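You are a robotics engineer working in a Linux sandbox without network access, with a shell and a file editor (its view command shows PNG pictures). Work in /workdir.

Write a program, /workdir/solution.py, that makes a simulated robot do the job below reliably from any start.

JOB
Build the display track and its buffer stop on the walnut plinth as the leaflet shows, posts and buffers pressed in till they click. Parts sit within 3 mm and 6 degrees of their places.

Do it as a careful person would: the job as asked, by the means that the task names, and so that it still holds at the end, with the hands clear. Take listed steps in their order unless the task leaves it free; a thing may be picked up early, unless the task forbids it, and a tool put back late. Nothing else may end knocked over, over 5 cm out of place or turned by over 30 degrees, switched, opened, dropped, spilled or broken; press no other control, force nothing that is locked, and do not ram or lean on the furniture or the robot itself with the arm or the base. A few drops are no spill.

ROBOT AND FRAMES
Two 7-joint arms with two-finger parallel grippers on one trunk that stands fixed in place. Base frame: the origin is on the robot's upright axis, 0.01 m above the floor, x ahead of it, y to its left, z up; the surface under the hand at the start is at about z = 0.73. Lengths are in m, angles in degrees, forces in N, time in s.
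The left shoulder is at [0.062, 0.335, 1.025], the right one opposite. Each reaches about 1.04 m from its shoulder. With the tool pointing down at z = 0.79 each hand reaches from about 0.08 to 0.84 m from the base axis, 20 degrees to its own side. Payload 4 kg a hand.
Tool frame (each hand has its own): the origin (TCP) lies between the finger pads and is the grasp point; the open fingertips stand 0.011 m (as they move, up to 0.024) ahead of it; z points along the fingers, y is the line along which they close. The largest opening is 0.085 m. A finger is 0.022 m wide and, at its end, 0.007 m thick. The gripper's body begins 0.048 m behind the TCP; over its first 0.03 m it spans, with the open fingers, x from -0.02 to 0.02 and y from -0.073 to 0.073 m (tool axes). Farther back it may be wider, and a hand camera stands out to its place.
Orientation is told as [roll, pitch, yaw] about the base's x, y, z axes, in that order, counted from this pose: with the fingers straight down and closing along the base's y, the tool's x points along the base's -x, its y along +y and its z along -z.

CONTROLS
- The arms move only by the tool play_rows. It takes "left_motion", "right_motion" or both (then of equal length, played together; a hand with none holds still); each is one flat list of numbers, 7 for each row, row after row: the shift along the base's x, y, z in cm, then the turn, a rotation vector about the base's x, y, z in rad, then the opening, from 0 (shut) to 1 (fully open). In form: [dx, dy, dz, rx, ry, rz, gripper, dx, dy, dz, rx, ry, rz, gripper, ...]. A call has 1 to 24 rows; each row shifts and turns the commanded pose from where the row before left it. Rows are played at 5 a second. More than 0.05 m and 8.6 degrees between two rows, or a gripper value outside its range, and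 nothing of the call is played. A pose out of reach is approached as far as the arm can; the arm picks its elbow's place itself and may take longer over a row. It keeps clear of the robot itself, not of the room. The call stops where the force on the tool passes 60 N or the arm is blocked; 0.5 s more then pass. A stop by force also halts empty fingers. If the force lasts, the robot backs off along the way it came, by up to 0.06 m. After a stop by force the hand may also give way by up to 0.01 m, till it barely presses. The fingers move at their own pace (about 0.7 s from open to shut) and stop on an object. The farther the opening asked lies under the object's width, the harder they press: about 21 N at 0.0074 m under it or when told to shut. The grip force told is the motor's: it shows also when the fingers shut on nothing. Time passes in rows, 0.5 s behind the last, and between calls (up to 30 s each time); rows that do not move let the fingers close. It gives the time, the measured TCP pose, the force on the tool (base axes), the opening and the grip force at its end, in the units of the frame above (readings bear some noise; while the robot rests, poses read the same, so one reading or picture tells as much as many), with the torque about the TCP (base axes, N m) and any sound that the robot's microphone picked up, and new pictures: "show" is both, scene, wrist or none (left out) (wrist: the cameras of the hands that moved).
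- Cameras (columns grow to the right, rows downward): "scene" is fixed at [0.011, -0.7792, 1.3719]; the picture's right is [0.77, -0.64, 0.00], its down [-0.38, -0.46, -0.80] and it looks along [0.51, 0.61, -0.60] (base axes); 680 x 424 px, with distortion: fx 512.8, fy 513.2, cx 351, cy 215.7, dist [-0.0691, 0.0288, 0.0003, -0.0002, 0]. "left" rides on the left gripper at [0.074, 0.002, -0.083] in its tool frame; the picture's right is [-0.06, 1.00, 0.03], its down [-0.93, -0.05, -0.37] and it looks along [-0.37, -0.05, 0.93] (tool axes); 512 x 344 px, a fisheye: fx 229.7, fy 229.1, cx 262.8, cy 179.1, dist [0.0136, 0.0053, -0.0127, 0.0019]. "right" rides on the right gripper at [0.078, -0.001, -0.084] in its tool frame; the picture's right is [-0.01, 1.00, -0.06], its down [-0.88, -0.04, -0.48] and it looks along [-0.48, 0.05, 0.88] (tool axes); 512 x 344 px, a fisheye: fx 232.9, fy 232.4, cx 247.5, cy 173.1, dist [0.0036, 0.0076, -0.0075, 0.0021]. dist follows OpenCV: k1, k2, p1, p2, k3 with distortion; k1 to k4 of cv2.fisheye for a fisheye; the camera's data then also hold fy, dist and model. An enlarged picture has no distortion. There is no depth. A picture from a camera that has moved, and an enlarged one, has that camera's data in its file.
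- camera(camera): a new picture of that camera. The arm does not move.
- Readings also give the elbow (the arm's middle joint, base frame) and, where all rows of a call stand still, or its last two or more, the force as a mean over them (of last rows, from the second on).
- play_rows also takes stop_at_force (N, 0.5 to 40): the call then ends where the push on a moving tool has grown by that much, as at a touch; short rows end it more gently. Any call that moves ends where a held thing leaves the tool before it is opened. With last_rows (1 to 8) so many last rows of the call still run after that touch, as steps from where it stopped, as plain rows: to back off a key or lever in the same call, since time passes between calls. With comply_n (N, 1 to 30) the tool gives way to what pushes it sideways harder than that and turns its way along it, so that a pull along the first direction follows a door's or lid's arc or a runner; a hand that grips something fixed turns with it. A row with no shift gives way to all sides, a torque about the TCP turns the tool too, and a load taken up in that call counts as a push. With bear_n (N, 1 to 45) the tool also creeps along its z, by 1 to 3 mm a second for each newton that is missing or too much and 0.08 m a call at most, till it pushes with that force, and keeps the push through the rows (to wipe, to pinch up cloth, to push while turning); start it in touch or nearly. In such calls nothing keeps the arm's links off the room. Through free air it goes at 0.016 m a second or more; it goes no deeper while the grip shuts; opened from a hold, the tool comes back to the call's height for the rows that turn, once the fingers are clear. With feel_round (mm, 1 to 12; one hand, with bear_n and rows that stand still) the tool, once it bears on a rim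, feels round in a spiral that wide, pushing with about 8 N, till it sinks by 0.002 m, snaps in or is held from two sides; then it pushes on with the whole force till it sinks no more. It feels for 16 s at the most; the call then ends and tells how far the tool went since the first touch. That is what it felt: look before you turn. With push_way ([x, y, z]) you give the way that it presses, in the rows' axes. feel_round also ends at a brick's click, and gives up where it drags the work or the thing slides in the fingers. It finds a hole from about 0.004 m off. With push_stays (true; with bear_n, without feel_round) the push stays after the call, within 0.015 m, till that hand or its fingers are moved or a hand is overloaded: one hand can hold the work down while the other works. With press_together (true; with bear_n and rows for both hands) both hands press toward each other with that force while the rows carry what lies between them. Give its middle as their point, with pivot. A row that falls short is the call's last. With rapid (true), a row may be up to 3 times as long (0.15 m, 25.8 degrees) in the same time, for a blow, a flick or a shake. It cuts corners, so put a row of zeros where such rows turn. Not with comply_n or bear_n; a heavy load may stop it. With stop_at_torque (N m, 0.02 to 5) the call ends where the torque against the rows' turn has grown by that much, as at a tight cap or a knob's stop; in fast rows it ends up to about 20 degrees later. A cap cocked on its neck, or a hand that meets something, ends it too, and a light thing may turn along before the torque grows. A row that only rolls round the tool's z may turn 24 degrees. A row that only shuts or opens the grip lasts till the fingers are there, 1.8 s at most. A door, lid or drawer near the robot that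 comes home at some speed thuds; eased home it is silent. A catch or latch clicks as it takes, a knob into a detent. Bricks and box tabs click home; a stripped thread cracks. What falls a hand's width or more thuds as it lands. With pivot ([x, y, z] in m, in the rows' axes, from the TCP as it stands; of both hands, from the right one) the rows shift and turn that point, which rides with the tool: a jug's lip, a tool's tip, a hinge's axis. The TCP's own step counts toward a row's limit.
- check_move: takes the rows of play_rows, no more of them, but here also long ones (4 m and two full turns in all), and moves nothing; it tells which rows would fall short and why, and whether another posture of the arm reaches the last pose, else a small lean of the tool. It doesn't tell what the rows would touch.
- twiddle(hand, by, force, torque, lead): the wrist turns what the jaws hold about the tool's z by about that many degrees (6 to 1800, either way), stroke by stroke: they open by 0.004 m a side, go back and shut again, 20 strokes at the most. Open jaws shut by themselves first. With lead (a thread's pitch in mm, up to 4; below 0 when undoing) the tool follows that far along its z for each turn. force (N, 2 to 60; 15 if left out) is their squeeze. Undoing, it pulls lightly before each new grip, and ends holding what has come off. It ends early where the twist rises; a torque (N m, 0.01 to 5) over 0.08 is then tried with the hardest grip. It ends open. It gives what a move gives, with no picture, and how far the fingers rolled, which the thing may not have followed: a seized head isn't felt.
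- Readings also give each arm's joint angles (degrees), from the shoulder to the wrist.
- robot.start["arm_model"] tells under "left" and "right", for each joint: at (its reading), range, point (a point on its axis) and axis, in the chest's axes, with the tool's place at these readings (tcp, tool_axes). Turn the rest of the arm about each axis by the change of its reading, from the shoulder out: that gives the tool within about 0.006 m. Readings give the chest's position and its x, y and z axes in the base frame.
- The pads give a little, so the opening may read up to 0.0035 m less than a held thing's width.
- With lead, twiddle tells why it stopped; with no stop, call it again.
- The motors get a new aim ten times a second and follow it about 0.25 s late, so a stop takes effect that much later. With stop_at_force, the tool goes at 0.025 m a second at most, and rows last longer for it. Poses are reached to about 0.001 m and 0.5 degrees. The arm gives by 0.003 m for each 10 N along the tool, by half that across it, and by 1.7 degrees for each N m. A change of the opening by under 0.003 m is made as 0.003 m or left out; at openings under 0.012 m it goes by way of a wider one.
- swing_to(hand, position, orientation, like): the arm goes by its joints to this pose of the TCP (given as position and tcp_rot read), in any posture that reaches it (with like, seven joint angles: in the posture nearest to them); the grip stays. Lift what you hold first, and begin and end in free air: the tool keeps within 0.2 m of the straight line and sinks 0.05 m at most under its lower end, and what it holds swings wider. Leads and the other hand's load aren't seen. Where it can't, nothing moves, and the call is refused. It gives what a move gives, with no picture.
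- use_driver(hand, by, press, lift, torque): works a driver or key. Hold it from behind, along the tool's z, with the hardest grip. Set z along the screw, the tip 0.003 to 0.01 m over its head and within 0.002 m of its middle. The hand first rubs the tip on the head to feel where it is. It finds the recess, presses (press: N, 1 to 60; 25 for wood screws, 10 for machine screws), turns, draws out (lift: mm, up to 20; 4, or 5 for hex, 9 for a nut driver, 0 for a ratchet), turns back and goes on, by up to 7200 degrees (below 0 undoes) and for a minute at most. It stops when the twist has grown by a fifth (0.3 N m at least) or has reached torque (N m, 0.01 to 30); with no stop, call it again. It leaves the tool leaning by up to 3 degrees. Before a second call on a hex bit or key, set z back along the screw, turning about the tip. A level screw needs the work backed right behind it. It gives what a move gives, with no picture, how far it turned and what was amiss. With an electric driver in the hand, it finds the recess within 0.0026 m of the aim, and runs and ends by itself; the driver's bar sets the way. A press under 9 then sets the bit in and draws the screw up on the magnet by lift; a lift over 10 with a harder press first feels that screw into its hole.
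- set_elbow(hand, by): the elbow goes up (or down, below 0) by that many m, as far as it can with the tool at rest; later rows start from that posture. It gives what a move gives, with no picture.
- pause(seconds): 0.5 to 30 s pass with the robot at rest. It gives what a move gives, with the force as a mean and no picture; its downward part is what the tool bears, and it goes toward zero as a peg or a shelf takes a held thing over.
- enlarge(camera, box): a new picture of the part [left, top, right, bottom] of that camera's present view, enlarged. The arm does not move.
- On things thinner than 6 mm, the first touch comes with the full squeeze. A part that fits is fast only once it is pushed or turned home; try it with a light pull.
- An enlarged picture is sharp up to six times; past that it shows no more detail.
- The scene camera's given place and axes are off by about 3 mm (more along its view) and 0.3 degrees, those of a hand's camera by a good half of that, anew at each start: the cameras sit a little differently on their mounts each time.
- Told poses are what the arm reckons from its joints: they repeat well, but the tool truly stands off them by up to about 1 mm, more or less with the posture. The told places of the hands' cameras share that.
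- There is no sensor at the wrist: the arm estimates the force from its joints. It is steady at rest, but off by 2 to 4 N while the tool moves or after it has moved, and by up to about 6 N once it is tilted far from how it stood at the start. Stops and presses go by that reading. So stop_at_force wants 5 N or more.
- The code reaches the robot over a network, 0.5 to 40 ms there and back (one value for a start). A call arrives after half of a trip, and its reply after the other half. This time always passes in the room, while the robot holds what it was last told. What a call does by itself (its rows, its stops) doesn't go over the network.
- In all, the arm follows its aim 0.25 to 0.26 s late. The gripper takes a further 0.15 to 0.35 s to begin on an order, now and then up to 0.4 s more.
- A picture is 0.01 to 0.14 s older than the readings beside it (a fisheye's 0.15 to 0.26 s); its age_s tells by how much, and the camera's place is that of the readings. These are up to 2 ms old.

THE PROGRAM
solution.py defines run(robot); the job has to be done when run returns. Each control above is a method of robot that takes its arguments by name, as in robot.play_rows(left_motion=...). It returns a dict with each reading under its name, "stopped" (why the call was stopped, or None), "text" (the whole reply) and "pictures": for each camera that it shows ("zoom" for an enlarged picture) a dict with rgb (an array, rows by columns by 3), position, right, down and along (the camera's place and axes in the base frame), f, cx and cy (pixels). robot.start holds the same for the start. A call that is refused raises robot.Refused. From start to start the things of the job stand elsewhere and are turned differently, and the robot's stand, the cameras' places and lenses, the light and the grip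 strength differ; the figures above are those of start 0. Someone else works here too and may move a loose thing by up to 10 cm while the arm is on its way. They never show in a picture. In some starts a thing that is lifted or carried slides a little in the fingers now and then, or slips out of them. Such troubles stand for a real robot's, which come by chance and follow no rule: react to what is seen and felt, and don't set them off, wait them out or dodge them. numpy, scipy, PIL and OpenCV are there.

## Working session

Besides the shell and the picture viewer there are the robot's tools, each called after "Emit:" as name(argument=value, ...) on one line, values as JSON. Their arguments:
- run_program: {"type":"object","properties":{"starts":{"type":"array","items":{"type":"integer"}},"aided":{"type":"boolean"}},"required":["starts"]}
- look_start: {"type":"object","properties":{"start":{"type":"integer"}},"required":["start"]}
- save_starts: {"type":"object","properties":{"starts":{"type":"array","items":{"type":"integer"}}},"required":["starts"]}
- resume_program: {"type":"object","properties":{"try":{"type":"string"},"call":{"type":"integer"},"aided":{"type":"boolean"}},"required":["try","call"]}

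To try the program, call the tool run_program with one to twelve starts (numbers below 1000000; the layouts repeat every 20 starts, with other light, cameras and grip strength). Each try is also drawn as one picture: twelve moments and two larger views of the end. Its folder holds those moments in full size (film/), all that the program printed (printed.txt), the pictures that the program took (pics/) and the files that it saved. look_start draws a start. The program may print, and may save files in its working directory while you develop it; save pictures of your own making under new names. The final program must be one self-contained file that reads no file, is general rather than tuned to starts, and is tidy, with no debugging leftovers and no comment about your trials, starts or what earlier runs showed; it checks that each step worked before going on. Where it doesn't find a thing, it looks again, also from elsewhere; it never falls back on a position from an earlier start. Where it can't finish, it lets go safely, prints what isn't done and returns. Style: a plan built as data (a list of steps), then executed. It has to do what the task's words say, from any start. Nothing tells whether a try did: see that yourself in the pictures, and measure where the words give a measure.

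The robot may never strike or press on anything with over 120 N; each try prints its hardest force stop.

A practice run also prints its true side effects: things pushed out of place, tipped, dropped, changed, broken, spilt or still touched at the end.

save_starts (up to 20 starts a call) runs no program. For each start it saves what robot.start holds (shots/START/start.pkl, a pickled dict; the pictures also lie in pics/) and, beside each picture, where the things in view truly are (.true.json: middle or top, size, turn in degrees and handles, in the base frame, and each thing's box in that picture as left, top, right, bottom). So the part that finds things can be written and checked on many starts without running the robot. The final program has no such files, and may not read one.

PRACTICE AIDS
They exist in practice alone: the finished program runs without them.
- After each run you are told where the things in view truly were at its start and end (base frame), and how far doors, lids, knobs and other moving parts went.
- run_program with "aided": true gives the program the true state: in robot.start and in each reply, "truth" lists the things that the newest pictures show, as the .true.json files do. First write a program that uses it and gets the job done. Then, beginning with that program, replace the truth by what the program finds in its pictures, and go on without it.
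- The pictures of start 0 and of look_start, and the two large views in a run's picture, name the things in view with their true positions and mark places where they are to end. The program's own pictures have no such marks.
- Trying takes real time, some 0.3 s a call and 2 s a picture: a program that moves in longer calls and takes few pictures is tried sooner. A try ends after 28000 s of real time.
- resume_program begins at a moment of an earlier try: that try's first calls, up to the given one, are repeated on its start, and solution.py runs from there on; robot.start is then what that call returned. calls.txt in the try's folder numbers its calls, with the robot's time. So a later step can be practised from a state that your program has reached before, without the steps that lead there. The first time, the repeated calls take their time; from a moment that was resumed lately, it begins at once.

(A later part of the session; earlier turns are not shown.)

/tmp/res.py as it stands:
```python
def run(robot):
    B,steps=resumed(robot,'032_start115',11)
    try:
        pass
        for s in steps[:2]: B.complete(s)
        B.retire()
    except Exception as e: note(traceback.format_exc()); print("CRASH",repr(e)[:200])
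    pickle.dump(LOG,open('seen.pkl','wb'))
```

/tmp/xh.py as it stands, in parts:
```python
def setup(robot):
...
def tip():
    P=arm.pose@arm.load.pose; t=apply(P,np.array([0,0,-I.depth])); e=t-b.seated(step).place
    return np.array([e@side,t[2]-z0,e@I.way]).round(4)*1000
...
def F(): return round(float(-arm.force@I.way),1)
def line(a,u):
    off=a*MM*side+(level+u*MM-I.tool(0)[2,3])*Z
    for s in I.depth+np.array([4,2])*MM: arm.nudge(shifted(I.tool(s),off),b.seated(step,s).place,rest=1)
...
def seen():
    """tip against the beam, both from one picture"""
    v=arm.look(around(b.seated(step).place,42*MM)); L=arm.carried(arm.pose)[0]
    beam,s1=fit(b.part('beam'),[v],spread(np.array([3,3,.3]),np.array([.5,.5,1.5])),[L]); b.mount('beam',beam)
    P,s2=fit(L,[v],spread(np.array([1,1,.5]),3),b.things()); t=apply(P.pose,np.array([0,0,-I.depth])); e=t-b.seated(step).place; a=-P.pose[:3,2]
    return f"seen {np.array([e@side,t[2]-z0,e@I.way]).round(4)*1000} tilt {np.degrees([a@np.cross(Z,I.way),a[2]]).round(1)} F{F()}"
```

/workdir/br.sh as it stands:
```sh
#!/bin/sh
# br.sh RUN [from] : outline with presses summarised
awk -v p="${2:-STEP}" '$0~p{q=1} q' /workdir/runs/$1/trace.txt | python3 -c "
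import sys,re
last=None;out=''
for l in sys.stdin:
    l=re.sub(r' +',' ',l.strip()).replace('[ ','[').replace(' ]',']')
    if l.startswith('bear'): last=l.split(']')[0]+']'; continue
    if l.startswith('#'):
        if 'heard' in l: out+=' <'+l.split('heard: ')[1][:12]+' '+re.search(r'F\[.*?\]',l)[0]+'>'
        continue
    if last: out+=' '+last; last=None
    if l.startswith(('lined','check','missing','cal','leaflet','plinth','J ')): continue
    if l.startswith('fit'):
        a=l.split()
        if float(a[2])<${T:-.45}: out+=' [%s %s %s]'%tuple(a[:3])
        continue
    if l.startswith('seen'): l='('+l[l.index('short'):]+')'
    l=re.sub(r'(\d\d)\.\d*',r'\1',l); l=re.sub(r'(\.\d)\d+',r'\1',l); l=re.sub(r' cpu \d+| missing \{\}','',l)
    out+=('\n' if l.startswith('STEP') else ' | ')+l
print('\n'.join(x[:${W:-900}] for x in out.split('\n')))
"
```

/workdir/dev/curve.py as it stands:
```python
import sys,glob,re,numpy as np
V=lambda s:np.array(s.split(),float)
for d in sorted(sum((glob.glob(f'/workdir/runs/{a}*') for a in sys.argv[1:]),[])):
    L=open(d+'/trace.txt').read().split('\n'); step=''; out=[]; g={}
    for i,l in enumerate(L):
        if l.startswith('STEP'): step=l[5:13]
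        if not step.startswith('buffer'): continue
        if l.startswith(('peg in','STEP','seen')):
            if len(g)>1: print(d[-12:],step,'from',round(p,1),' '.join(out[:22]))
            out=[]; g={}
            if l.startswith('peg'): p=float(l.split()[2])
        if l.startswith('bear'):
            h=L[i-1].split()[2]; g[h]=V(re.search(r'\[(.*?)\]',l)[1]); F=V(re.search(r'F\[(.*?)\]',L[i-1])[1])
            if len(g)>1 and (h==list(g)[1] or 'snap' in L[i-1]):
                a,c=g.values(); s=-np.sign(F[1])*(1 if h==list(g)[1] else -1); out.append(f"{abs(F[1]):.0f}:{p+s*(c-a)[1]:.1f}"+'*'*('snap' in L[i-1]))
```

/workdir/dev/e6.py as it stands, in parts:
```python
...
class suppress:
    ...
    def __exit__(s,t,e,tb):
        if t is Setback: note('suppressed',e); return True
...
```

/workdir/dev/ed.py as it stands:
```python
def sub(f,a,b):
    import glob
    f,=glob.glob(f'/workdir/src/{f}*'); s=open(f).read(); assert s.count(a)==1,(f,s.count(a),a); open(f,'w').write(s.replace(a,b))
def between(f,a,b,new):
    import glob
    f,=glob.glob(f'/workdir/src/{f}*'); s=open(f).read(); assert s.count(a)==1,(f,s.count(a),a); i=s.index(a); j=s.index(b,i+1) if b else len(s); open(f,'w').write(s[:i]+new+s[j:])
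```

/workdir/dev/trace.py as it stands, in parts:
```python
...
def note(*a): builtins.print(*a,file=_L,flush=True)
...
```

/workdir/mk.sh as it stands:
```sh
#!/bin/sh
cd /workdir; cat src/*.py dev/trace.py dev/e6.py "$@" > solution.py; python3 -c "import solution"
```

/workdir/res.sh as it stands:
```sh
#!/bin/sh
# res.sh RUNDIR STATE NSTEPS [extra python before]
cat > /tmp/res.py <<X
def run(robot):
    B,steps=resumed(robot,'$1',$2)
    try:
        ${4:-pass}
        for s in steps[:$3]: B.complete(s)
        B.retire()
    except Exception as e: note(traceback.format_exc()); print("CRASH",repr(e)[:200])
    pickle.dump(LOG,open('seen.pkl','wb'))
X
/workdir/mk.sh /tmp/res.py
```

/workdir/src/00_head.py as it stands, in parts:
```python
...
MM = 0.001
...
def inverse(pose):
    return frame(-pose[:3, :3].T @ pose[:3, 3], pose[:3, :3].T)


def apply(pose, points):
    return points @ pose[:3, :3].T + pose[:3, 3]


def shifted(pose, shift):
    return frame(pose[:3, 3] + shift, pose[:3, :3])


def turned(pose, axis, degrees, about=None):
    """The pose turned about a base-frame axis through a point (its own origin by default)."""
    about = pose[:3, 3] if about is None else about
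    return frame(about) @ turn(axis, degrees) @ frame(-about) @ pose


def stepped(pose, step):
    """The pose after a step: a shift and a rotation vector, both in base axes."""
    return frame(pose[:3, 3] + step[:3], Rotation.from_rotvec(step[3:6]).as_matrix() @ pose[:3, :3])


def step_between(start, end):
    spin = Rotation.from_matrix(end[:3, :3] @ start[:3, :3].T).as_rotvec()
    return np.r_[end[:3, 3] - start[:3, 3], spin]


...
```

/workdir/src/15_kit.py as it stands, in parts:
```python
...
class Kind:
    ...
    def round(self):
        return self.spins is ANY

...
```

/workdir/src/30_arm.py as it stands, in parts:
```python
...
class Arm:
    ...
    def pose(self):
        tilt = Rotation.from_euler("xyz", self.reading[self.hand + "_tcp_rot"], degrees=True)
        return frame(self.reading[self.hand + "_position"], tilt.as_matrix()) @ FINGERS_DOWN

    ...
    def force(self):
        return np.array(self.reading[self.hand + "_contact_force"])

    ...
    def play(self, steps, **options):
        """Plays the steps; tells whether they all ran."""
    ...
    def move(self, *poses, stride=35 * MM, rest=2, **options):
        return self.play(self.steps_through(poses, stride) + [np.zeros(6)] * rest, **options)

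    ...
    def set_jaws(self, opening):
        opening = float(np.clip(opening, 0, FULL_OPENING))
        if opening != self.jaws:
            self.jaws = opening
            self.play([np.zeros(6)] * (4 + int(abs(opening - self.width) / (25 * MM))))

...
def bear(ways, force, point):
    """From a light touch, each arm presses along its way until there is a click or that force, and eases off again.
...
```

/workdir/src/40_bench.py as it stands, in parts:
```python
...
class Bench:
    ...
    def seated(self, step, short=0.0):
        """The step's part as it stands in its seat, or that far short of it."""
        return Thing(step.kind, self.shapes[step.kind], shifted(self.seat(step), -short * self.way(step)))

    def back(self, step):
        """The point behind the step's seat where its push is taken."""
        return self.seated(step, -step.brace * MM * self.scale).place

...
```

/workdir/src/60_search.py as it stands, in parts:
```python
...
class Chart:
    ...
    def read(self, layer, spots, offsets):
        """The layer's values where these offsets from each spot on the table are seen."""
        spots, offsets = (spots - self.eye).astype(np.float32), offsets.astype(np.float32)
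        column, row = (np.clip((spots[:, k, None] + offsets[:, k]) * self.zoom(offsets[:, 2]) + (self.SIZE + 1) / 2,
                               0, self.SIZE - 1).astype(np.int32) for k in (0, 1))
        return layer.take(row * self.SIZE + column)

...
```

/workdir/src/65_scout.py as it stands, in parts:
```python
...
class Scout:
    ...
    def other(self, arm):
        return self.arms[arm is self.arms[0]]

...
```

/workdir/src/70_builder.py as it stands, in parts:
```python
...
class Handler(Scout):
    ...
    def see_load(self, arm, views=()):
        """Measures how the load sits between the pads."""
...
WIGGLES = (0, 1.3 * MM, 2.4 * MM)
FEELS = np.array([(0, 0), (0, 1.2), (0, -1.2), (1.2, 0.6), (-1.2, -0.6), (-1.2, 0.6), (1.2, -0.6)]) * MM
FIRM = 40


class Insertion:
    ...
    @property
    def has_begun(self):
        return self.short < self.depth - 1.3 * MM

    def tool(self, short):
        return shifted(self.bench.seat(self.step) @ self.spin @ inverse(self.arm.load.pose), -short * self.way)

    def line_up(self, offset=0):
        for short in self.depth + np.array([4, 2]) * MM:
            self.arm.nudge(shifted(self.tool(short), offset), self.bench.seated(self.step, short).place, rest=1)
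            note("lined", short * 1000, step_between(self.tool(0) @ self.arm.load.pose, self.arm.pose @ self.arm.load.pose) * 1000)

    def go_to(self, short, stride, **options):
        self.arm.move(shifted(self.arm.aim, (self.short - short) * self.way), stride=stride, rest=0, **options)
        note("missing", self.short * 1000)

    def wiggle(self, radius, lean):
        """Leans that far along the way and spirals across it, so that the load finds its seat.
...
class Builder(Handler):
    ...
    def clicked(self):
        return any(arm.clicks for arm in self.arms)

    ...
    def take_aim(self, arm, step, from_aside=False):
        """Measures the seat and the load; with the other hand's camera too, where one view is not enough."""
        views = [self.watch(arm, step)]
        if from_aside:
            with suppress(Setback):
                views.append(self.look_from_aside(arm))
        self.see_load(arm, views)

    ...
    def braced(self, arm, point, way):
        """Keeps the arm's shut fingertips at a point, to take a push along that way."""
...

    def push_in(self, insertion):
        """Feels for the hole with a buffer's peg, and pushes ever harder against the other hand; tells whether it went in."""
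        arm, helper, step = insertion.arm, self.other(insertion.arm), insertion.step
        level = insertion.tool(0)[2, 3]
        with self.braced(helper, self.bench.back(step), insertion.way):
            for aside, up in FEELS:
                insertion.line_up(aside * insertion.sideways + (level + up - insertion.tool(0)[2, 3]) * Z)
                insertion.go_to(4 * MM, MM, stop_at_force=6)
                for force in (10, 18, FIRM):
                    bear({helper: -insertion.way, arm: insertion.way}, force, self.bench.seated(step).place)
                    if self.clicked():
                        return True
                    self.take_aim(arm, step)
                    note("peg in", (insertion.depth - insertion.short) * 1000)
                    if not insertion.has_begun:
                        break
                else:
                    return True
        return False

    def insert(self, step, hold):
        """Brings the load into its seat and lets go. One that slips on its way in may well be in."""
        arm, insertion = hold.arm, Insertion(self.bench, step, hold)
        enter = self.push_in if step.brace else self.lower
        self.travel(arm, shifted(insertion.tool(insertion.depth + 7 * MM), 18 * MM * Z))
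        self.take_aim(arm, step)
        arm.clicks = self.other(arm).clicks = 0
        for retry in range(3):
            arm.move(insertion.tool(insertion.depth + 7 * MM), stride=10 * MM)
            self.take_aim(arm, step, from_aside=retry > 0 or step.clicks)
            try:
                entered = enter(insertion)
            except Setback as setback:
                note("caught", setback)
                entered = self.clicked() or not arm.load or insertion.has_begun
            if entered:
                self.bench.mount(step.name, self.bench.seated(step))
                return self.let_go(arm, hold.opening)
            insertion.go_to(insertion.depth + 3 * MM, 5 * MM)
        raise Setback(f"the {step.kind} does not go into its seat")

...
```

```bash
cd /workdir && W=1800 ./br.sh 041_start115 | sed -n 2p; sed -i "s/step=''; out=\[\]; g={}/step=''; out=[]; g={}; p=0/; s/if l.startswith(('peg in','STEP','seen')):/if l.startswith(('peg in','STEP','seen','lined')):/; s/if l.startswith('peg'): p=float(l.split()\[2\])/p=float(l.split()[2]) if l.startswith('peg') else 0/" dev/curve.py; python3 dev/curve.py 041 | cut -c1-150
```

```text
STEP buffer 1 call 383 state 0 | PLAN buffer at [755 -430 738] up [0.9 -0. 0.1] right lean 4 c2 -> right lean 4 c7 STOP [515 187 743] [0. -78 0.] | FOUND state 1 | PLAN buffer at [509 187 737] up [0.9 -0. 0.1] left lean 5 c5 -> left lean 15 c14 bear [1.01 -0.55 0.14] | peg in 0.8 bear [0.42 -1.28 -0.28] | peg in 0.7 bear [0.95 0.27 0.13] | peg in -0.0 bear [1.02 -0.58 0.05] | peg in -0.3 bear [0.77 0.16 0.09] | peg in 0.1 bear [1.34 -0.04 0.02] | peg in 0.0 bear [0.46 -0.15 -0.35] | peg in -0.7 bear [0.35 -0.09 -0.27] | peg in -1.2 bear [0.45 -1.41 -0.25] | peg in 1.0 bear [0.77 0.18 -0.39] | peg in -0.3 bear [0.8 -0.15 0.03] |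 peg in 0.2 bear [0.55 0.19 0.04] | peg in -0.3 bear [0.62 -0.35 -0.36] | peg in -0.4 bear [1.09 -0.39 0.03] | peg in 0.1 | caught there is no room to hold against the push | PRINT buffer 1: the buffer does not go into its seat
041_start115 buffer 1 from 0 4:0.9 7:0.7 9:0.7 12:0.8
041_start115 buffer 1 from 0 3:0.7 7:1.1 8:1.4 11:1.3
041_start115 buffer 1 from 0 3:0.4 6:0.2 7:0.4 10:0.4
041_start115 buffer 1 from 0 4:0.4 6:0.7 9:0.9 11:1.1
041_start115 buffer 1 from 0 5:0.1 8:0.5 11:0.6
041_start115 buffer 1 from 0 4:0.1 7:0.4 8:0.7 11:0.9
041_start115 buffer 1 from 0 5:0.2 8:0.4 9:0.5 12:0.7
041_start115 buffer 1 from 0 4:-0.8 8:-0.6 10:-1.0 12:-0.9
041_start115 buffer 1 from 0 6:0.3 8:0.9 11:1.2 12:1.0
041_start115 buffer 1 from 0 2:0.4 6:0.3 8:0.6 10:0.4
041_start115 buffer 1 from 0 4:0.7 7:0.6 9:0.6 12:0.8
041_start115 buffer 1 from 0 4:0.4 7:0.5 9:0.3 12:0.3
041_start115 buffer 1 from 0 2:-0.1 6:0.3 8:-0.1 11:0.4
041_start115 buffer 1 from 0 8:-0.2 10:-0.2 12:-0.0
```

```bash
cd /workdir && cat > /tmp/x.py <<'E'
def run(robot):
    setup(robot); note('X',seen())
    line(0,.9); note('X',tip()); I.go_to(4*MM,MM,stop_at_force=6); s=seen(); note('X',tip(),s)
    for f in (8,12,16,20,24):
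        bear({o:-I.way,arm:I.way},f,b.seated(step).place); s=seen(); note('X bear',f,tip(),s,arm.width)
        if B.clicked(): return note('X click')
        if f==8:
            h=o.aim; o.move(shifted(h,-3*MM*I.way),rest=0); a=arm.aim; I.wiggle(2.2*MM,3*MM); note('X',F()); o.move(h,rest=0); arm.move(a); s=seen(); note('X wig',tip(),s)
CASE=('032_start115',11)
E
./mk.sh /tmp/xh.py /tmp/x.py
```

```text
(no output)
```

Emit:
resume_program(try="032_start115", call=383)

```text
start 115: the program crashed; ended at 606 s after 42 calls; force stops 0; side effects: tk buffer1 is still touched; picture: runs/042_start115/film.png
truly, at the start (base frame, m): walnut track plinth middle [0.624, -0.014, 0.74], turned -82.0 degrees; oak sleeper middle [0.512, 0.261, 0.738], turned -107.0 degrees; oak sleeper middle [0.541, 0.314, 0.738], turned -74.0 degrees; oak sleeper middle [0.752, 0.383, 0.738], turned -177.0 degrees; oak sleeper middle [0.794, 0.214, 0.738], turned -101.0 degrees; oak sleeper middle [0.51, 0.382, 0.738], turned 144.0 degrees; oak sleeper middle [0.544, -0.4, 0.738], turned -88.0 degrees; black rail middle [0.49, -0.052, 0.745], turned -85.0 degrees; black rail middle [0.524, -0.042, 0.745], turned -85.0 degrees; red stop beam middle [0.662, 0.368, 0.737], turned 98.0 degrees; brass stop lantern middle [0.468, -0.239, 0.748], turned -154.0 degrees; buffer stop post middle [0.57, -0.256, 0.772], turned 100.0 degrees; buffer stop post middle [0.621, -0.247, 0.772], turned 100.0 degrees; black buffer middle [0.754, -0.432, 0.738], turned -34.0 degrees; black buffer middle [0.781, -0.258, 0.738], turned -47.0 degrees; grooved rail holder middle [0.507, -0.044, 0.736], turned -85.0 degrees
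truly, at the end (base frame, m): walnut track plinth middle [0.625, -0.015, 0.74], turned -82.0 degrees; oak sleeper middle [0.606, 0.114, 0.752], turned -82.0 degrees; oak sleeper middle [0.618, 0.032, 0.752], turned 98.0 degrees; oak sleeper middle [0.612, 0.073, 0.752], turned 98.0 degrees; oak sleeper middle [0.635, -0.089, 0.752], turned -82.0 degrees; oak sleeper middle [0.629, -0.049, 0.752], turned -82.0 degrees; oak sleeper middle [0.623, -0.008, 0.752], turned -82.0 degrees; black rail middle [0.588, 0.006, 0.762], turned 98.0 degrees; black rail middle [0.654, 0.016, 0.762], turned 98.0 degrees; red stop beam middle [0.641, -0.129, 0.805], turned -172.0 degrees; brass stop lantern middle [0.468, -0.239, 0.748], turned -154.0 degrees; buffer stop post middle [0.594, -0.145, 0.776], turned -82.0 degrees; buffer stop post middle [0.69, -0.132, 0.776], turned -82.0 degrees; black buffer middle [0.665, -0.1, 0.804], turned -178.0 degrees; black buffer middle [0.781, -0.258, 0.738], turned -47.0 degrees; display track leaflet middle [0.824, -0.023, 0.859], turned -92.0 degrees
Traceback (most recent call last):
  File "solution.py", line 2564, in run
    setup(robot); note('X',seen())
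    ~~~~~^^^^^^^
  File "solution.py", line 2545, in setup
    B.brace(I); level=I.tool(0)[2,3]
    ^^^^^^^
AttributeError: 'Builder' object has no attribute 'brace'. Did you mean: 'braced'?
```

```bash
cd /workdir && grep "^X" $(ls -d runs/0* | tail -1)/trace.txt | sed 's/  */ /g' | cut -c1-200; sed -i '1i STEP buffer 1' runs/042*/trace.txt; sed -i 's/^X bear/seen/' runs/042*/trace.txt; python3 dev/curve.py 042
```

```text
X own [ 0.2 -1.3 -7. ] [-0.3 0.2] grip 25.6
X both [ 0.3 0.1 -6.6] [-0.4 0.2]
```

```bash
cd /workdir && sed -i 's/    B.brace(I); level/    global ctx; ctx=B.braced(o,b.back(step),I.way); ctx.__enter__(); level/' /tmp/xh.py && ./mk.sh /tmp/xh.py /tmp/x.py
```

```text
(no output)
```

Emit:
resume_program(try="032_start115", call=383)

```text
start 115: the program ran to its end; ended at 728 s after 193 calls; force stops 0; side effects: tk buffer1 is still touched; tk post2 is still touched; picture: runs/043_start115/film.png
truly, at the start (base frame, m): walnut track plinth middle [0.624, -0.014, 0.74], turned -82.0 degrees; oak sleeper middle [0.512, 0.261, 0.738], turned -107.0 degrees; oak sleeper middle [0.541, 0.314, 0.738], turned -74.0 degrees; oak sleeper middle [0.752, 0.383, 0.738], turned -177.0 degrees; oak sleeper middle [0.794, 0.214, 0.738], turned -101.0 degrees; oak sleeper middle [0.51, 0.382, 0.738], turned 144.0 degrees; oak sleeper middle [0.544, -0.4, 0.738], turned -88.0 degrees; black rail middle [0.49, -0.052, 0.745], turned -85.0 degrees; black rail middle [0.524, -0.042, 0.745], turned -85.0 degrees; red stop beam middle [0.662, 0.368, 0.737], turned 98.0 degrees; brass stop lantern middle [0.468, -0.239, 0.748], turned -154.0 degrees; buffer stop post middle [0.57, -0.256, 0.772], turned 100.0 degrees; buffer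 stop post middle [0.621, -0.247, 0.772], turned 100.0 degrees; black buffer middle [0.754, -0.432, 0.738], turned -34.0 degrees; black buffer middle [0.781, -0.258, 0.738], turned -47.0 degrees; grooved rail holder middle [0.507, -0.044, 0.736], turned -85.0 degrees
truly, at the end (base frame, m): walnut track plinth middle [0.626, -0.016, 0.74], turned -83.0 degrees; oak sleeper middle [0.609, 0.114, 0.752], turned -83.0 degrees; oak sleeper middle [0.619, 0.032, 0.752], turned 97.0 degrees; oak sleeper middle [0.614, 0.073, 0.752], turned 98.0 degrees; oak sleeper middle [0.636, -0.09, 0.752], turned -83.0 degrees; oak sleeper middle [0.63, -0.049, 0.752], turned -82.0 degrees; oak sleeper middle [0.625, -0.008, 0.752], turned -82.0 degrees; black rail middle [0.589, 0.006, 0.762], turned 98.0 degrees; black rail middle [0.656, 0.015, 0.762], turned 98.0 degrees; red stop beam middle [0.641, -0.13, 0.811], turned -174.0 degrees; brass stop lantern middle [0.468, -0.239, 0.748], turned -154.0 degrees; buffer stop post middle [0.594, -0.145, 0.777], turned -83.0 degrees; buffer stop post middle [0.691, -0.133, 0.776], turned -83.0 degrees; black buffer middle [0.666, -0.111, 0.807], turned 116.0 degrees; black buffer middle [0.781, -0.258, 0.738], turned -47.0 degrees; buffer parts holder middle [0.6, -0.278, 0.738], turned -80.0 degrees
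Exception ignored in: <generator object Builder.braced at 0x7f92f44317e0>
Traceback (most recent call last):
  File "solution.py", line 2251, in braced
    arm.move(aside, backed(aside), stride=8 * MM, rest=0)
  File "solution.py", line 927, in move
    return self.play(self.steps_through(poses, stride) + [np.zeros(6)] * rest, **options)
  File "solution.py", line 904, in play
    self.reading = self.call("play_rows", **self._rows(batch), **options)
  File "solution.py", line 894, in call
    reply = getattr(self.robot, control)(**arguments)
  File "solution.py", line 2451, in f
    note(f"  #{_N[0]} t{r['time_s']:.0f} {h[0]} n{len(m)} d{m[:,:3].sum(0)*10} {o or ''} -> {np.array(r[h+'_position'])*1000} F{np.array(r[h+'_contact_force'])} w{r[h+'_gripper_width']*1000:.1f} g{r[h+'_grip_force']} J7 {r[h+'_joint angles'][6]} | {' '.join(extra).replace('the force on the tool changed by as much as was asked; the commanded pose now lies on the row','FORCE')[:330]}")
  File "solution.py", line 2438, in note
    def note(*a): builtins.print(*a,file=_L,flush=True)
ValueError: I/O operation on closed file.
```

```bash
cd /workdir && d=$(ls -d runs/0* | tail -1); grep "^X" $d/trace.txt | sed 's/  */ /g' | cut -c1-200; sed -i '1i STEP buffer 1' $d/trace.txt; sed -i 's/^X bear/seen/' $d/trace.txt; python3 dev/curve.py 043
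```

```text
X own [ 0.3 0.1 -7.1] [0.1 0.7] grip 25.5
X both [ 0.4 1.3 -6.8] [0. 0.9]
X seen [ 0.5 1. -6.6] tilt [-0.1 0.9] F0.6
X [ 0.2 0.4 -1.6]
X [0.6 0.5 0.9] seen [0.4 0.3 0.8] tilt [0.3 0.7] F3.9
X bear 8 [0.4 0.1 1.7] seen [0.4 0.1 1.4] tilt [0.6 1.7] F3.9 0.0184
X 7.1
X wig [-0. -0.1 2.3] seen [0.1 0.8 1.7] tilt [-0.2 5. ] F2.7
X bear 12 [0.4 0.2 2.3] seen [-0. 1.1 1.7] tilt [-0.2 5.1] F3.5 0.0184
X bear 16 [ 0.8 -1.1 6.3] seen [ 1.6 -1.2 6.8] tilt [0.5 0.1] F2.6 0.0184
X bear 20 [-0.2 -2. 12.5] seen [ 0.2 -2.3 12.5] tilt [-1.7 -0.6] F2.5 0.0184
X bear 24 [-0.5 -5. 17.3] seen [-0.7 -4.8 16.4] tilt [1. 0.9] F4.1 0.0184
043_start115 buffer 1 from 0 6:0.5 10:0.8 12:0.9
043_start115 buffer 1 from 0 5:0.6 8:0.8 10:1.1 12:1.3 13:1.5 16:1.7
043_start115 buffer 1 from 0 6:0.4 8:0.4 11:0.8 14:1.1 15:1.1 17:1.6 16:3.2 17:3.8
043_start115 buffer 1 from 0 6:0.1 8:0.5 10:1.0 11:2.4 13:2.6 16:2.9 16:3.5 17:5.3 19:6.2 21:7.1 23:7.1
043_start115 buffer 1 from 0 6:0.3 8:0.4 11:0.5 14:0.5 15:0.7 18:0.7 19:1.0 19:4.2 21:4.3 23:4.4 26:4.2 26:4.4 26:4.5
```

```bash
cd /workdir && cat >> /tmp/xh.py <<'E'
def tru():
    r=arm.robot.camera(camera=arm.hand)['truth']; c=[np.array(x['centre']) for x in r if x['name']=='red stop beam'][0]
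    e=min((np.array(x['centre'])-c for x in r if x['name']=='black buffer'),key=np.linalg.norm)*1000
    return f"TRUE beam z {c[2]*1000:.0f} side {e@side-30*b.scale*np.sign(e@side):.1f} up {e[2]:.0f} in {e@I.way+20.25*b.scale:.1f}"
E
cat > /tmp/x.py <<'E'
def run(robot):
    setup(robot); note('X',seen())
    line(0,1.1); note('X',tip()); I.go_to(4*MM,MM,stop_at_force=6); s=seen(); note('X',tip(),s,tru())
    for f in (8,12,15,18,22):
        bear({o:-I.way,arm:I.way},f,b.seated(step).place); s=seen(); note('X bear',f,tip(),s,arm.width,tru())
        if B.clicked(): note('X click'); break
        arm.move(shifted(arm.aim,max(0,.9-tip()[1])*MM*Z))
    ctx.__exit__(None,None,None)
CASE=('032_start115',11)
E
./mk.sh /tmp/xh.py /tmp/x.py; cat > xs.sh <<'E'
d=$(ls -d runs/0* | tail -1); grep "^X" $d/trace.txt | sed 's/  */ /g' | cut -c1-200; sed -i '1i STEP buffer 1' $d/trace.txt; sed -i 's/^X bear/seen/' $d/trace.txt; python3 dev/curve.py $(basename $d) | cut -c23-
E
chmod +x xs.sh
```

```text
(no output)
```

Emit:
resume_program(try="032_start115", call=383, aided=true)

```text
start 115: the program ran to its end; ended at 719 s after 188 calls; force stops 0; side effects: tk post2 is still touched; tk buffer1 is still touched; picture: runs/044_start115/film.png
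truly, at the start (base frame, m): walnut track plinth middle [0.624, -0.014, 0.74], turned -82.0 degrees; oak sleeper middle [0.512, 0.261, 0.738], turned -107.0 degrees; oak sleeper middle [0.541, 0.314, 0.738], turned -74.0 degrees; oak sleeper middle [0.752, 0.383, 0.738], turned -177.0 degrees; oak sleeper middle [0.794, 0.214, 0.738], turned -101.0 degrees; oak sleeper middle [0.51, 0.382, 0.738], turned 144.0 degrees; oak sleeper middle [0.544, -0.4, 0.738], turned -88.0 degrees; black rail middle [0.49, -0.052, 0.745], turned -85.0 degrees; black rail middle [0.524, -0.042, 0.745], turned -85.0 degrees; red stop beam middle [0.662, 0.368, 0.737], turned 98.0 degrees; brass stop lantern middle [0.468, -0.239, 0.748], turned -154.0 degrees; buffer stop post middle [0.57, -0.256, 0.772], turned 100.0 degrees; buffer stop post middle [0.621, -0.247, 0.772], turned 100.0 degrees; black buffer middle [0.754, -0.432, 0.738], turned -34.0 degrees; black buffer middle [0.781, -0.258, 0.738], turned -47.0 degrees; grooved rail holder middle [0.507, -0.044, 0.736], turned -85.0 degrees
truly, at the end (base frame, m): walnut track plinth middle [0.626, -0.018, 0.741], turned -83.0 degrees; oak sleeper middle [0.61, 0.112, 0.753], turned -83.0 degrees; oak sleeper middle [0.62, 0.03, 0.753], turned 97.0 degrees; oak sleeper middle [0.615, 0.071, 0.753], turned 97.0 degrees; oak sleeper middle [0.634, -0.092, 0.753], turned -83.0 degrees; oak sleeper middle [0.63, -0.051, 0.753], turned -83.0 degrees; oak sleeper middle [0.625, -0.011, 0.753], turned -83.0 degrees; black rail middle [0.589, 0.005, 0.763], turned 97.0 degrees; black rail middle [0.656, 0.012, 0.764], turned 97.0 degrees; red stop beam middle [0.64, -0.132, 0.807], turned -174.0 degrees; brass stop lantern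 middle [0.468, -0.239, 0.748], turned -154.0 degrees; buffer stop post middle [0.592, -0.147, 0.777], turned -83.0 degrees; buffer stop post middle [0.689, -0.136, 0.778], turned -84.0 degrees; black buffer middle [0.666, -0.114, 0.807], turned 159.0 degrees; black buffer middle [0.781, -0.258, 0.738], turned -47.0 degrees; buffer parts holder middle [0.6, -0.278, 0.738], turned -80.0 degrees
```

```bash
cd /workdir && ./xs.sh
```

```text
X own [-0.1 -0.8 -8.1] [-0. -0.1] grip 25.8
X both [-0. 0.5 -7.8] [-0. -0.2]
X seen [ 0.2 0.2 -7.5] tilt [-0.2 -0.4] F0.3
X [-0.6 1. -2.4]
X [0.7 0.5 0.9] seen [0.2 0.2 1.1] tilt [0.4 0.4] F5.7 TRUE beam z 805 side -0.1 up -1 in 0.6
X bear 8 [0.5 0. 2.2] seen [0.3 0.2 1.9] tilt [0.3 1.7] F4.7 0.0181 TRUE beam z 805 side -0.2 up -1 in 1.5
X bear 12 [0.5 0.1 1.8] seen [0. 0.3 1.5] tilt [0.1 2.5] F2.9 0.0181 TRUE beam z 805 side -0.4 up -1 in 2.3
X bear 15 [0.7 0.3 2.1] seen [0.1 0.8 1.6] tilt [0.2 3.5] F3.7 0.0181 TRUE beam z 805 side 0.6 up 0 in 2.5
X bear 18 [1.4 0.4 4.4] seen [-0. 1. 3.5] tilt [-2.5 3.5] F4.4 0.0184 TRUE beam z 805 side 0.3 up 0 in 4.4
X bear 22 [ 0.6 0.7 12.4] seen [-0.3 0.7 12.5] tilt [2.4 0.3] F4.4 0.0184 TRUE beam z 805 side 0.5 up 0 in 3.4
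from 0 8:0.4 10:0.5 12:1.2
from 0 7:0.5 10:0.5 12:0.8 13:1.0 15:1.3 18:1.6
from 0 6:0.9 8:0.9 11:1.7 13:1.4 16:1.4 18:1.7
from 0 7:0.4 10:0.3 11:0.5 14:0.7 16:1.0 17:2.1 19:2.5 21:2.9 22:3.3
from 0 7:0.2 10:0.5 12:0.6 15:0.5 18:1.0 20:0.7 17:4.7 18:7.3 20:7.8 22:8.1 25:8.2 26:8.6
```

```bash
cd /workdir && cat >> /tmp/xh.py <<'E'
def load(force):
    ways={o:-I.way,arm:I.way}; point=b.seated(step).place; before={a:copy(a) for a in ways}
    gone=lambda a: apply(a.pose@inverse(before[a].pose),point)-point
    for _,(a,way) in itertools.product(range(14),ways.items()):
        a.move(shifted(a.aim,(2*MM+gone(a)@way)*way-gone(a)),rest=0)
        if a is arm and F()>force: break
    return before
def unload(before):
    for left,a in itertools.product((3,2,1),before): a.move(stepped(a.aim,step_between(a.aim,before[a].aim)/left),rest=0)
def gap(): return round((arm.pose[:3,3]-o.pose[:3,3])@I.way*1000,1)
E
cat > /tmp/x.py <<'E'
def run(robot):
    setup(robot)
    line(0,.7); I.go_to(4*MM,MM,stop_at_force=6); s=seen(); note('X',tip(),s,tru())
    bf=load(13); s=seen(); note('X load',gap(),s,tru()); P=b.seated(step).place; up=np.cross(Z,I.way)
    for name,ax,amp,mid in (('yaw',Z,3,0),('pitch',up,2.5,1.5),('twist',I.way,3,0),('yaw',Z,5,0)):
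        base=arm.aim; g=arm.pose
        rot=lambda d: stepped(base,step_between(g,turned(g,ax,d,P)))
        arm.move(*[rot(mid+amp*np.sin(k*np.pi/3)) for k in range(1,37)],base,rest=1); o.play([np.zeros(6)]); s=seen(); note('X',name,gap(),s,tru(),arm.width)
        if B.clicked(): note('X click'); break
    unload(bf); s=seen(); note('X un',s,tru())
    arm.set_jaws(arm.width+5*MM); note('X open',tru())
    ctx.__exit__(None,None,None)
CASE=('032_start115',11)
E
./mk.sh /tmp/xh.py /tmp/x.py
```

```text
(no output)
```

Emit:
resume_program(try="032_start115", call=383, aided=true)

```text
start 115: the program ran to its end; ended at 676 s after 100 calls; force stops 0; side effects: the hand isn't clear of tk post2; picture: runs/045_start115/film.png
truly, at the start (base frame, m): walnut track plinth middle [0.624, -0.014, 0.74], turned -82.0 degrees; oak sleeper middle [0.512, 0.261, 0.738], turned -107.0 degrees; oak sleeper middle [0.541, 0.314, 0.738], turned -74.0 degrees; oak sleeper middle [0.752, 0.383, 0.738], turned -177.0 degrees; oak sleeper middle [0.794, 0.214, 0.738], turned -101.0 degrees; oak sleeper middle [0.51, 0.382, 0.738], turned 144.0 degrees; oak sleeper middle [0.544, -0.4, 0.738], turned -88.0 degrees; black rail middle [0.49, -0.052, 0.745], turned -85.0 degrees; black rail middle [0.524, -0.042, 0.745], turned -85.0 degrees; red stop beam middle [0.662, 0.368, 0.737], turned 98.0 degrees; brass stop lantern middle [0.468, -0.239, 0.748], turned -154.0 degrees; buffer stop post middle [0.57, -0.256, 0.772], turned 100.0 degrees; buffer stop post middle [0.621, -0.247, 0.772], turned 100.0 degrees; black buffer middle [0.754, -0.432, 0.738], turned -34.0 degrees; black buffer middle [0.781, -0.258, 0.738], turned -47.0 degrees; grooved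 rail holder middle [0.507, -0.044, 0.736], turned -85.0 degrees
truly, at the end (base frame, m): walnut track plinth middle [0.625, -0.015, 0.74], turned -82.0 degrees; oak sleeper middle [0.606, 0.114, 0.752], turned -82.0 degrees; oak sleeper middle [0.618, 0.032, 0.752], turned 98.0 degrees; oak sleeper middle [0.612, 0.073, 0.752], turned 98.0 degrees; oak sleeper middle [0.635, -0.089, 0.752], turned -82.0 degrees; oak sleeper middle [0.629, -0.049, 0.752], turned -82.0 degrees; oak sleeper middle [0.624, -0.008, 0.752], turned -82.0 degrees; black rail middle [0.588, 0.006, 0.762], turned 98.0 degrees; black rail middle [0.654, 0.015, 0.762], turned 98.0 degrees; red stop beam middle [0.64, -0.13, 0.805], turned -173.0 degrees; brass stop lantern middle [0.468, -0.239, 0.748], turned -154.0 degrees; buffer stop post middle [0.594, -0.146, 0.776], turned -82.0 degrees; buffer stop post middle [0.69, -0.133, 0.776], turned -82.0 degrees; black buffer middle [0.634, -0.105, 0.76], turned 32.0 degrees; black buffer middle [0.781, -0.258, 0.738], turned -47.0 degrees; buffer parts holder middle [0.6, -0.278, 0.738], turned -80.0 degrees
```

```bash
cd /workdir && ./xs.sh
```

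```text
X own [-0.1 -0.9 -8. ] [-0.5 0.4] grip 25.6
X both [ 0. 0.6 -7.6] [-0.5 0.5]
X [0.9 0.8 1.5] seen [0.5 0.5 1.2] tilt [0.3 0.1] F5.9 TRUE beam z 805 side 0.9 up 0 in 0.8
X load -69.1 seen [0.3 0.4 2.3] tilt [0.6 0.2] F15.4 TRUE beam z 805 side -0.4 up -1 in 2.5
X yaw -68.3 seen [ 0.2 -0.2 2.4] tilt [-0.1 4.9] F12.4 TRUE beam z 805 side 0.5 up -1 in 3.5 0.0184
X pitch -68.4 seen [0.3 0.1 2.5] tilt [0.3 5.2] F12.3 TRUE beam z 805 side 0.5 up -1 in 3.4 0.0184
X twist -68.3 seen [0.3 0.1 2.5] tilt [0.3 5.8] F9.9 TRUE beam z 805 side 0.5 up -1 in 3.4 0.0184
X yaw -68.1 seen [ 0. -1.2 1.9] tilt [-0.3 5. ] F9.6 TRUE beam z 805 side 0.5 up -2 in 3.4 0.0184
X un seen [0.3 0.7 1.8] tilt [-0.7 7.5] F2.1 TRUE beam z 806 side 0.6 up -1 in 2.5
X open TRUE beam z 805 side 25.9 up -45 in -5.8
```

```bash
cd /workdir && cat > /tmp/x.py <<'E'
def run(robot):
    setup(robot)
    line(0,.7); I.go_to(4*MM,MM,stop_at_force=6); s=seen(); note('X',tip(),s,tru())
    ways={o:-I.way,arm:I.way}; point=b.seated(step).place; before={a:copy(a) for a in ways}; L0=arm.load.pose
    gone=lambda a: apply(a.pose@inverse(before[a].pose),point)-point
    for k,(a,way) in itertools.product(range(14),ways.items()):
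        a.move(shifted(a.aim,(2*MM+gone(a)@way)*way-gone(a)),rest=0)
        if a is arm and k>1:
            s=seen(); B.see_load(arm); note('X',gap(),s,tru()[12:],'slid',round((arm.pose[:3,:3]@(arm.load.pose-L0)[:3,3])@I.way*1000,1),'Flat',round(arm.force@side),round(arm.force[2]))
        if B.clicked(): note('X click'); break
    unload(before); note('X',tru())
    arm.set_jaws(arm.width+5*MM); note('X open',tru())
    ctx.__exit__(None,None,None)
CASE=('032_start115',11)
E
./mk.sh /tmp/xh.py /tmp/x.py
```

```text
(no output)
```

Emit:
resume_program(try="032_start115", call=383, aided=true)

```text
start 115: the program ran to its end; ended at 662 s after 139 calls; force stops 0; side effects: the hand isn't clear of tk post2; picture: runs/046_start115/film.png
truly, at the start (base frame, m): walnut track plinth middle [0.624, -0.014, 0.74], turned -82.0 degrees; oak sleeper middle [0.512, 0.261, 0.738], turned -107.0 degrees; oak sleeper middle [0.541, 0.314, 0.738], turned -74.0 degrees; oak sleeper middle [0.752, 0.383, 0.738], turned -177.0 degrees; oak sleeper middle [0.794, 0.214, 0.738], turned -101.0 degrees; oak sleeper middle [0.51, 0.382, 0.738], turned 144.0 degrees; oak sleeper middle [0.544, -0.4, 0.738], turned -88.0 degrees; black rail middle [0.49, -0.052, 0.745], turned -85.0 degrees; black rail middle [0.524, -0.042, 0.745], turned -85.0 degrees; red stop beam middle [0.662, 0.368, 0.737], turned 98.0 degrees; brass stop lantern middle [0.468, -0.239, 0.748], turned -154.0 degrees; buffer stop post middle [0.57, -0.256, 0.772], turned 100.0 degrees; buffer stop post middle [0.621, -0.247, 0.772], turned 100.0 degrees; black buffer middle [0.754, -0.432, 0.738], turned -34.0 degrees; black buffer middle [0.781, -0.258, 0.738], turned -47.0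 degrees; grooved rail holder middle [0.507, -0.044, 0.736], turned -85.0 degrees
truly, at the end (base frame, m): walnut track plinth middle [0.624, -0.013, 0.74], turned -84.0 degrees; oak sleeper middle [0.61, 0.117, 0.752], turned -84.0 degrees; oak sleeper middle [0.619, 0.035, 0.752], turned 96.0 degrees; oak sleeper middle [0.615, 0.076, 0.752], turned 96.0 degrees; oak sleeper middle [0.632, -0.087, 0.752], turned -84.0 degrees; oak sleeper middle [0.628, -0.046, 0.752], turned -84.0 degrees; oak sleeper middle [0.623, -0.006, 0.752], turned -84.0 degrees; black rail middle [0.588, 0.01, 0.762], turned 96.0 degrees; black rail middle [0.655, 0.017, 0.762], turned 96.0 degrees; red stop beam middle [0.636, -0.128, 0.805], turned -175.0 degrees; brass stop lantern middle [0.468, -0.239, 0.748], turned -154.0 degrees; buffer stop post middle [0.588, -0.142, 0.776], turned -84.0 degrees; buffer stop post middle [0.685, -0.132, 0.776], turned -84.0 degrees; black buffer middle [0.581, -0.187, 0.743], turned 97.0 degrees; black buffer middle [0.781, -0.258, 0.738], turned -47.0 degrees; buffer parts holder middle [0.6, -0.278, 0.738], turned -80.0 degrees
```

```bash
cd /workdir && ./xs.sh
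```

```text
X own [-1. -0.7 -7.6] [-0.4 -0.1] grip 25.9
X both [-0.9 0.7 -7.3] [-0.4 0. ]
X [0.9 0.4 1.1] seen [0.4 0.1 1.1] tilt [ 0.3 -0.2] F5.6 TRUE beam z 805 side -0.1 up -1 in 0.7
X -70.6 seen [0.3 0.2 1.2] tilt [0.5 0.4] F13.0 805 side 0.9 up -1 in 0.7 slid -0.1 Flat -3 3
X -70.5 seen [ 0.3 -0.5 0.9] tilt [0.9 1. ] F14.9 805 side -0.2 up -1 in 1.5 slid -0.3 Flat -4 3
X -69.9 seen [ 0.3 -0.5 1. ] tilt [0.9 1.5] F17.4 805 side 0.8 up -1 in 1.5 slid -0.4 Flat -4 3
X -69.8 seen [ 0.2 -0.9 0.9] tilt [-0.5 3.5] F18.1 805 side 0.8 up -1 in 1.5 slid -0.4 Flat -4 1
X -67.9 seen [0.2 0.3 2.2] tilt [-0.8 3.9] F18.2 805 side 0.6 up -1 in 2.4 slid -0.8 Flat -2 0
X -67.7 seen [0.2 0.3 2.2] tilt [-1.4 3.8] F20.6 805 side 0.5 up -1 in 3.3 slid -1.3 Flat -2 0
X -66.3 seen [-0. 0.4 3.2] tilt [-1.9 3.6] F20.4 805 side 1.3 up -1 in 4.5 slid -1.4 Flat -1 -2
X -63.2 seen [-0.9 2. 6.6] tilt [-2.3 5.8] F19.1 805 side 0.3 up 0 in 4.5 slid -5.1 Flat 0 -1
X -62.2 seen [-0. 0.1 3.5] tilt [0.5 2. ] F22.3 805 side 0.5 up 0 in 3.6 slid -5.1 Flat -2 0
X -61.3 seen [0. 0.1 3.7] tilt [-2.5 2.1] F24.1 805 side 1.5 up 0 in 3.6 slid -5.4 Flat -2 0
X -59.0 seen [0.9 0.5 7. ] tilt [-0.5 3.6] F25.3 805 side 1.3 up 0 in 4.4 slid -7.9 Flat 0 0
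X -58.0 seen [-0.1 -0.2 4.1] tilt [-4.7 2.6] F24.5 805 side 0.3 up 0 in 4.3 slid -8.0 Flat 2 -1
X TRUE beam z 805 side 3.3 up -1 in -2.4
X open TRUE beam z 805 side 10.9 up -48 in 55.0
```

```bash
cd /workdir && grep "fit" runs/035_start115/trace.txt | sed -n 4,16p | sed 's/  */ /g' | cut -c1-80; python3 - <<'E'
import cv2,numpy as np
ims=[cv2.imread(f'runs/035_start115/f0{n}.jpg') for n in (14,15)]
cv2.imwrite('/tmp/m.png',np.hstack([cv2.resize(cv2.rotate(i[200:400,120:330],cv2.ROTATE_180),None,fx=3,fy=3,interpolation=cv2.INTER_CUBIC) for i in ims]))
E
```

```text
 fit4 work 0.68 moved [ 0. -0.57 -0.89] [-0.29 0.23 0.03]
 fit5 beam 0.89 moved [0.24 0.1 0.05] [-0.11 0.05 -0.13]
 fit6 buffer 0.72 moved [-0.29 0.02 0.12] [0.29 0.04 0.42]
 fit7 work 0.69 moved [ 0.09 -0.33 -0.65] [-0.25 0.16 -0.05]
 fit8 beam 0.91 moved [0.05 0.02 0.02] [0. 0.1 0.01]
 fit9 buffer 0.78 moved [-0. 0.17 0.25] [ 0.03 0. -0.12]
 fit10 work 0.62 moved [ 2.69 -0.89 -0.77] [-0.4 -0.25 -0.32]
 fit11 beam 0.64 moved [ 0.99 -1.03 0.59] [ 0.17 -0.16 -0.12]
 fit12 buffer 0.73 moved [ 2.05 -1.21 1.48] [-0.05 -0.01 0.03]
 fit13 work 0.62 moved [ 1.61 0.72 -0.34] [-0.46 -0.29 -0.36]
 fit14 beam 0.74 moved [0.92 0.81 0.54] [-0.03 -0.44 -0.33]
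 fit15 buffer 0.64 moved [0.8 0.47 2.07] [-0.04 -0.01 0.01]
 fit16 work 0.63 moved [ 1.34 -0.71 -0.69] [-0.49 -0.14 -0.24]
```

View /tmp/m.png

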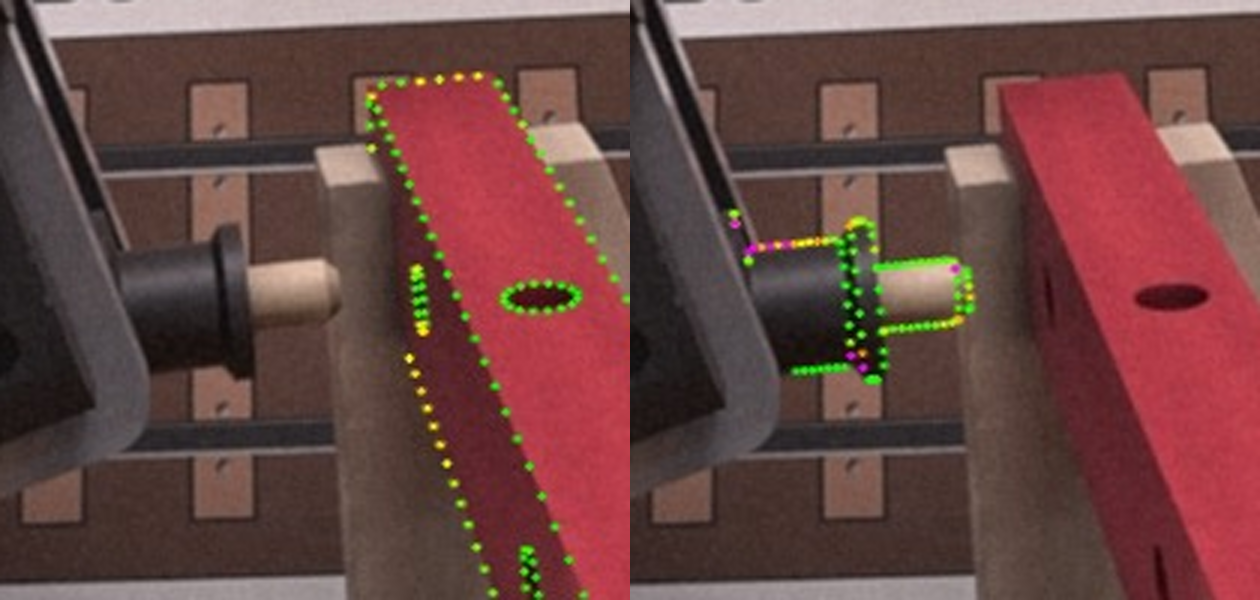

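```bash
cd /workdir
python3 - <<'E'
exec(open('dev/ed.py').read())
sub('70','FEELS = np.array([(0, 0), (0, 1.2), (0, -1.2), (1.2, 0.6), (-1.2, -0.6), (-1.2, 0.6), (1.2, -0.6)]) * MM',
 'FEELS = np.array(2 * [(0, 0.4), (0, 1.3), (0, -0.5), (1, 0.4), (-1, 0.4), (0, 2.2), (0, -1.4)]) * MM')
sub('70','''    def has_begun(self):
        return self.short < self.depth - 1.3 * MM
''','''    def sunk(self):
        return self.depth - self.short
''')
sub('70','insertion.has_begun\n            if entered','insertion.sunk > CHAMFER\n            if entered')
sub('70','FIRM = 40\n','CHAMFER = 1.3 * MM\nFIRM = 40\n')
between('70','    def push_in(','    def insert(','''    def push_in(self, insertion):
        """Feels for the hole with a buffer's peg and drives it in against the other hand; tells whether it went in."""
        arm, step, level = insertion.arm, insertion.step, insertion.tool(0)[2, 3]
        with self.braced(self.other(arm), self.bench.back(step), insertion.way):
            for (aside, up), enough in zip(FEELS, np.linspace(CHAMFER / 2, 0, len(FEELS))):
                insertion.line_up(aside * insertion.sideways + (level + up - insertion.tool(0)[2, 3]) * Z)
                insertion.go_to(insertion.depth - 3.5 * MM, MM)
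                self.take_aim(arm, step)
                note("peg in", insertion.sunk * 1000)
                if insertion.sunk > enough and self.drive(insertion):
                    return True
        return False

    def drive(self, insertion):
        """Pushes ever harder, until the load clicks home or slides in the fingers; tells whether it is in its hole."""
        arm, step, grip = insertion.arm, insertion.step, insertion.arm.load.place
        for force, enough in zip((13, 20, 28, FIRM), np.array([0.5, 1, 1, 1]) * CHAMFER):
            bear({self.other(arm): -insertion.way, arm: insertion.way}, force, self.bench.seated(step).place)
            if self.clicked():
                break
            self.take_aim(arm, step)
            note("peg in", insertion.sunk * 1000, "slid", np.linalg.norm(arm.load.place - grip) * 1000)
            if insertion.sunk < enough:
                return False
            if np.linalg.norm(arm.load.place - grip) > 3 * MM:
                break
        return True

''')
E
./res.sh 032_start115 11 2
```

```text
(no output)
```

Emit:
resume_program(try="032_start115", call=383)

```text
start 115: the program ran to its end; ended at 724 s after 168 calls; force stops 0; side effects: none; picture: runs/047_start115/film.png
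truly, at the start (base frame, m): walnut track plinth middle [0.624, -0.014, 0.74], turned -82.0 degrees; oak sleeper middle [0.512, 0.261, 0.738], turned -107.0 degrees; oak sleeper middle [0.541, 0.314, 0.738], turned -74.0 degrees; oak sleeper middle [0.752, 0.383, 0.738], turned -177.0 degrees; oak sleeper middle [0.794, 0.214, 0.738], turned -101.0 degrees; oak sleeper middle [0.51, 0.382, 0.738], turned 144.0 degrees; oak sleeper middle [0.544, -0.4, 0.738], turned -88.0 degrees; black rail middle [0.49, -0.052, 0.745], turned -85.0 degrees; black rail middle [0.524, -0.042, 0.745], turned -85.0 degrees; red stop beam middle [0.662, 0.368, 0.737], turned 98.0 degrees; brass stop lantern middle [0.468, -0.239, 0.748], turned -154.0 degrees; buffer stop post middle [0.57, -0.256, 0.772], turned 100.0 degrees; buffer stop post middle [0.621, -0.247, 0.772], turned 100.0 degrees; black buffer middle [0.754, -0.432, 0.738], turned -34.0 degrees; black buffer middle [0.781, -0.258, 0.738], turned -47.0 degrees; grooved rail holder middle [0.507, -0.044, 0.736], turned -85.0 degrees
truly, at the end (base frame, m): walnut track plinth middle [0.626, -0.014, 0.74], turned -82.0 degrees; oak sleeper middle [0.607, 0.116, 0.752], turned -82.0 degrees; oak sleeper middle [0.619, 0.034, 0.752], turned 98.0 degrees; oak sleeper middle [0.613, 0.075, 0.752], turned 98.0 degrees; oak sleeper middle [0.636, -0.088, 0.752], turned -82.0 degrees; oak sleeper middle [0.631, -0.047, 0.752], turned -82.0 degrees; oak sleeper middle [0.625, -0.007, 0.752], turned -82.0 degrees; black rail middle [0.589, 0.008, 0.762], turned 98.0 degrees; black rail middle [0.655, 0.017, 0.762], turned 98.0 degrees; red stop beam middle [0.645, -0.128, 0.805], turned -172.0 degrees; brass stop lantern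 middle [0.468, -0.239, 0.748], turned -154.0 degrees; buffer stop post middle [0.597, -0.144, 0.776], turned -82.0 degrees; buffer stop post middle [0.694, -0.131, 0.776], turned -82.0 degrees; black buffer middle [0.67, -0.109, 0.804], turned 160.0 degrees; black buffer middle [0.781, -0.258, 0.738], turned -47.0 degrees; buffer parts holder middle [0.6, -0.278, 0.738], turned -80.0 degrees
buffer 1: there is no room to hold against the push
buffer 1: there is no room to hold against the push
buffer 1: there is no room to hold against the push
buffer 1: there is no room to hold against the push
buffer 1: there is no room to hold against the push
buffer 1: there is no room to hold against the push
CRASH Setback('buffer 1 failed 6 times')
```

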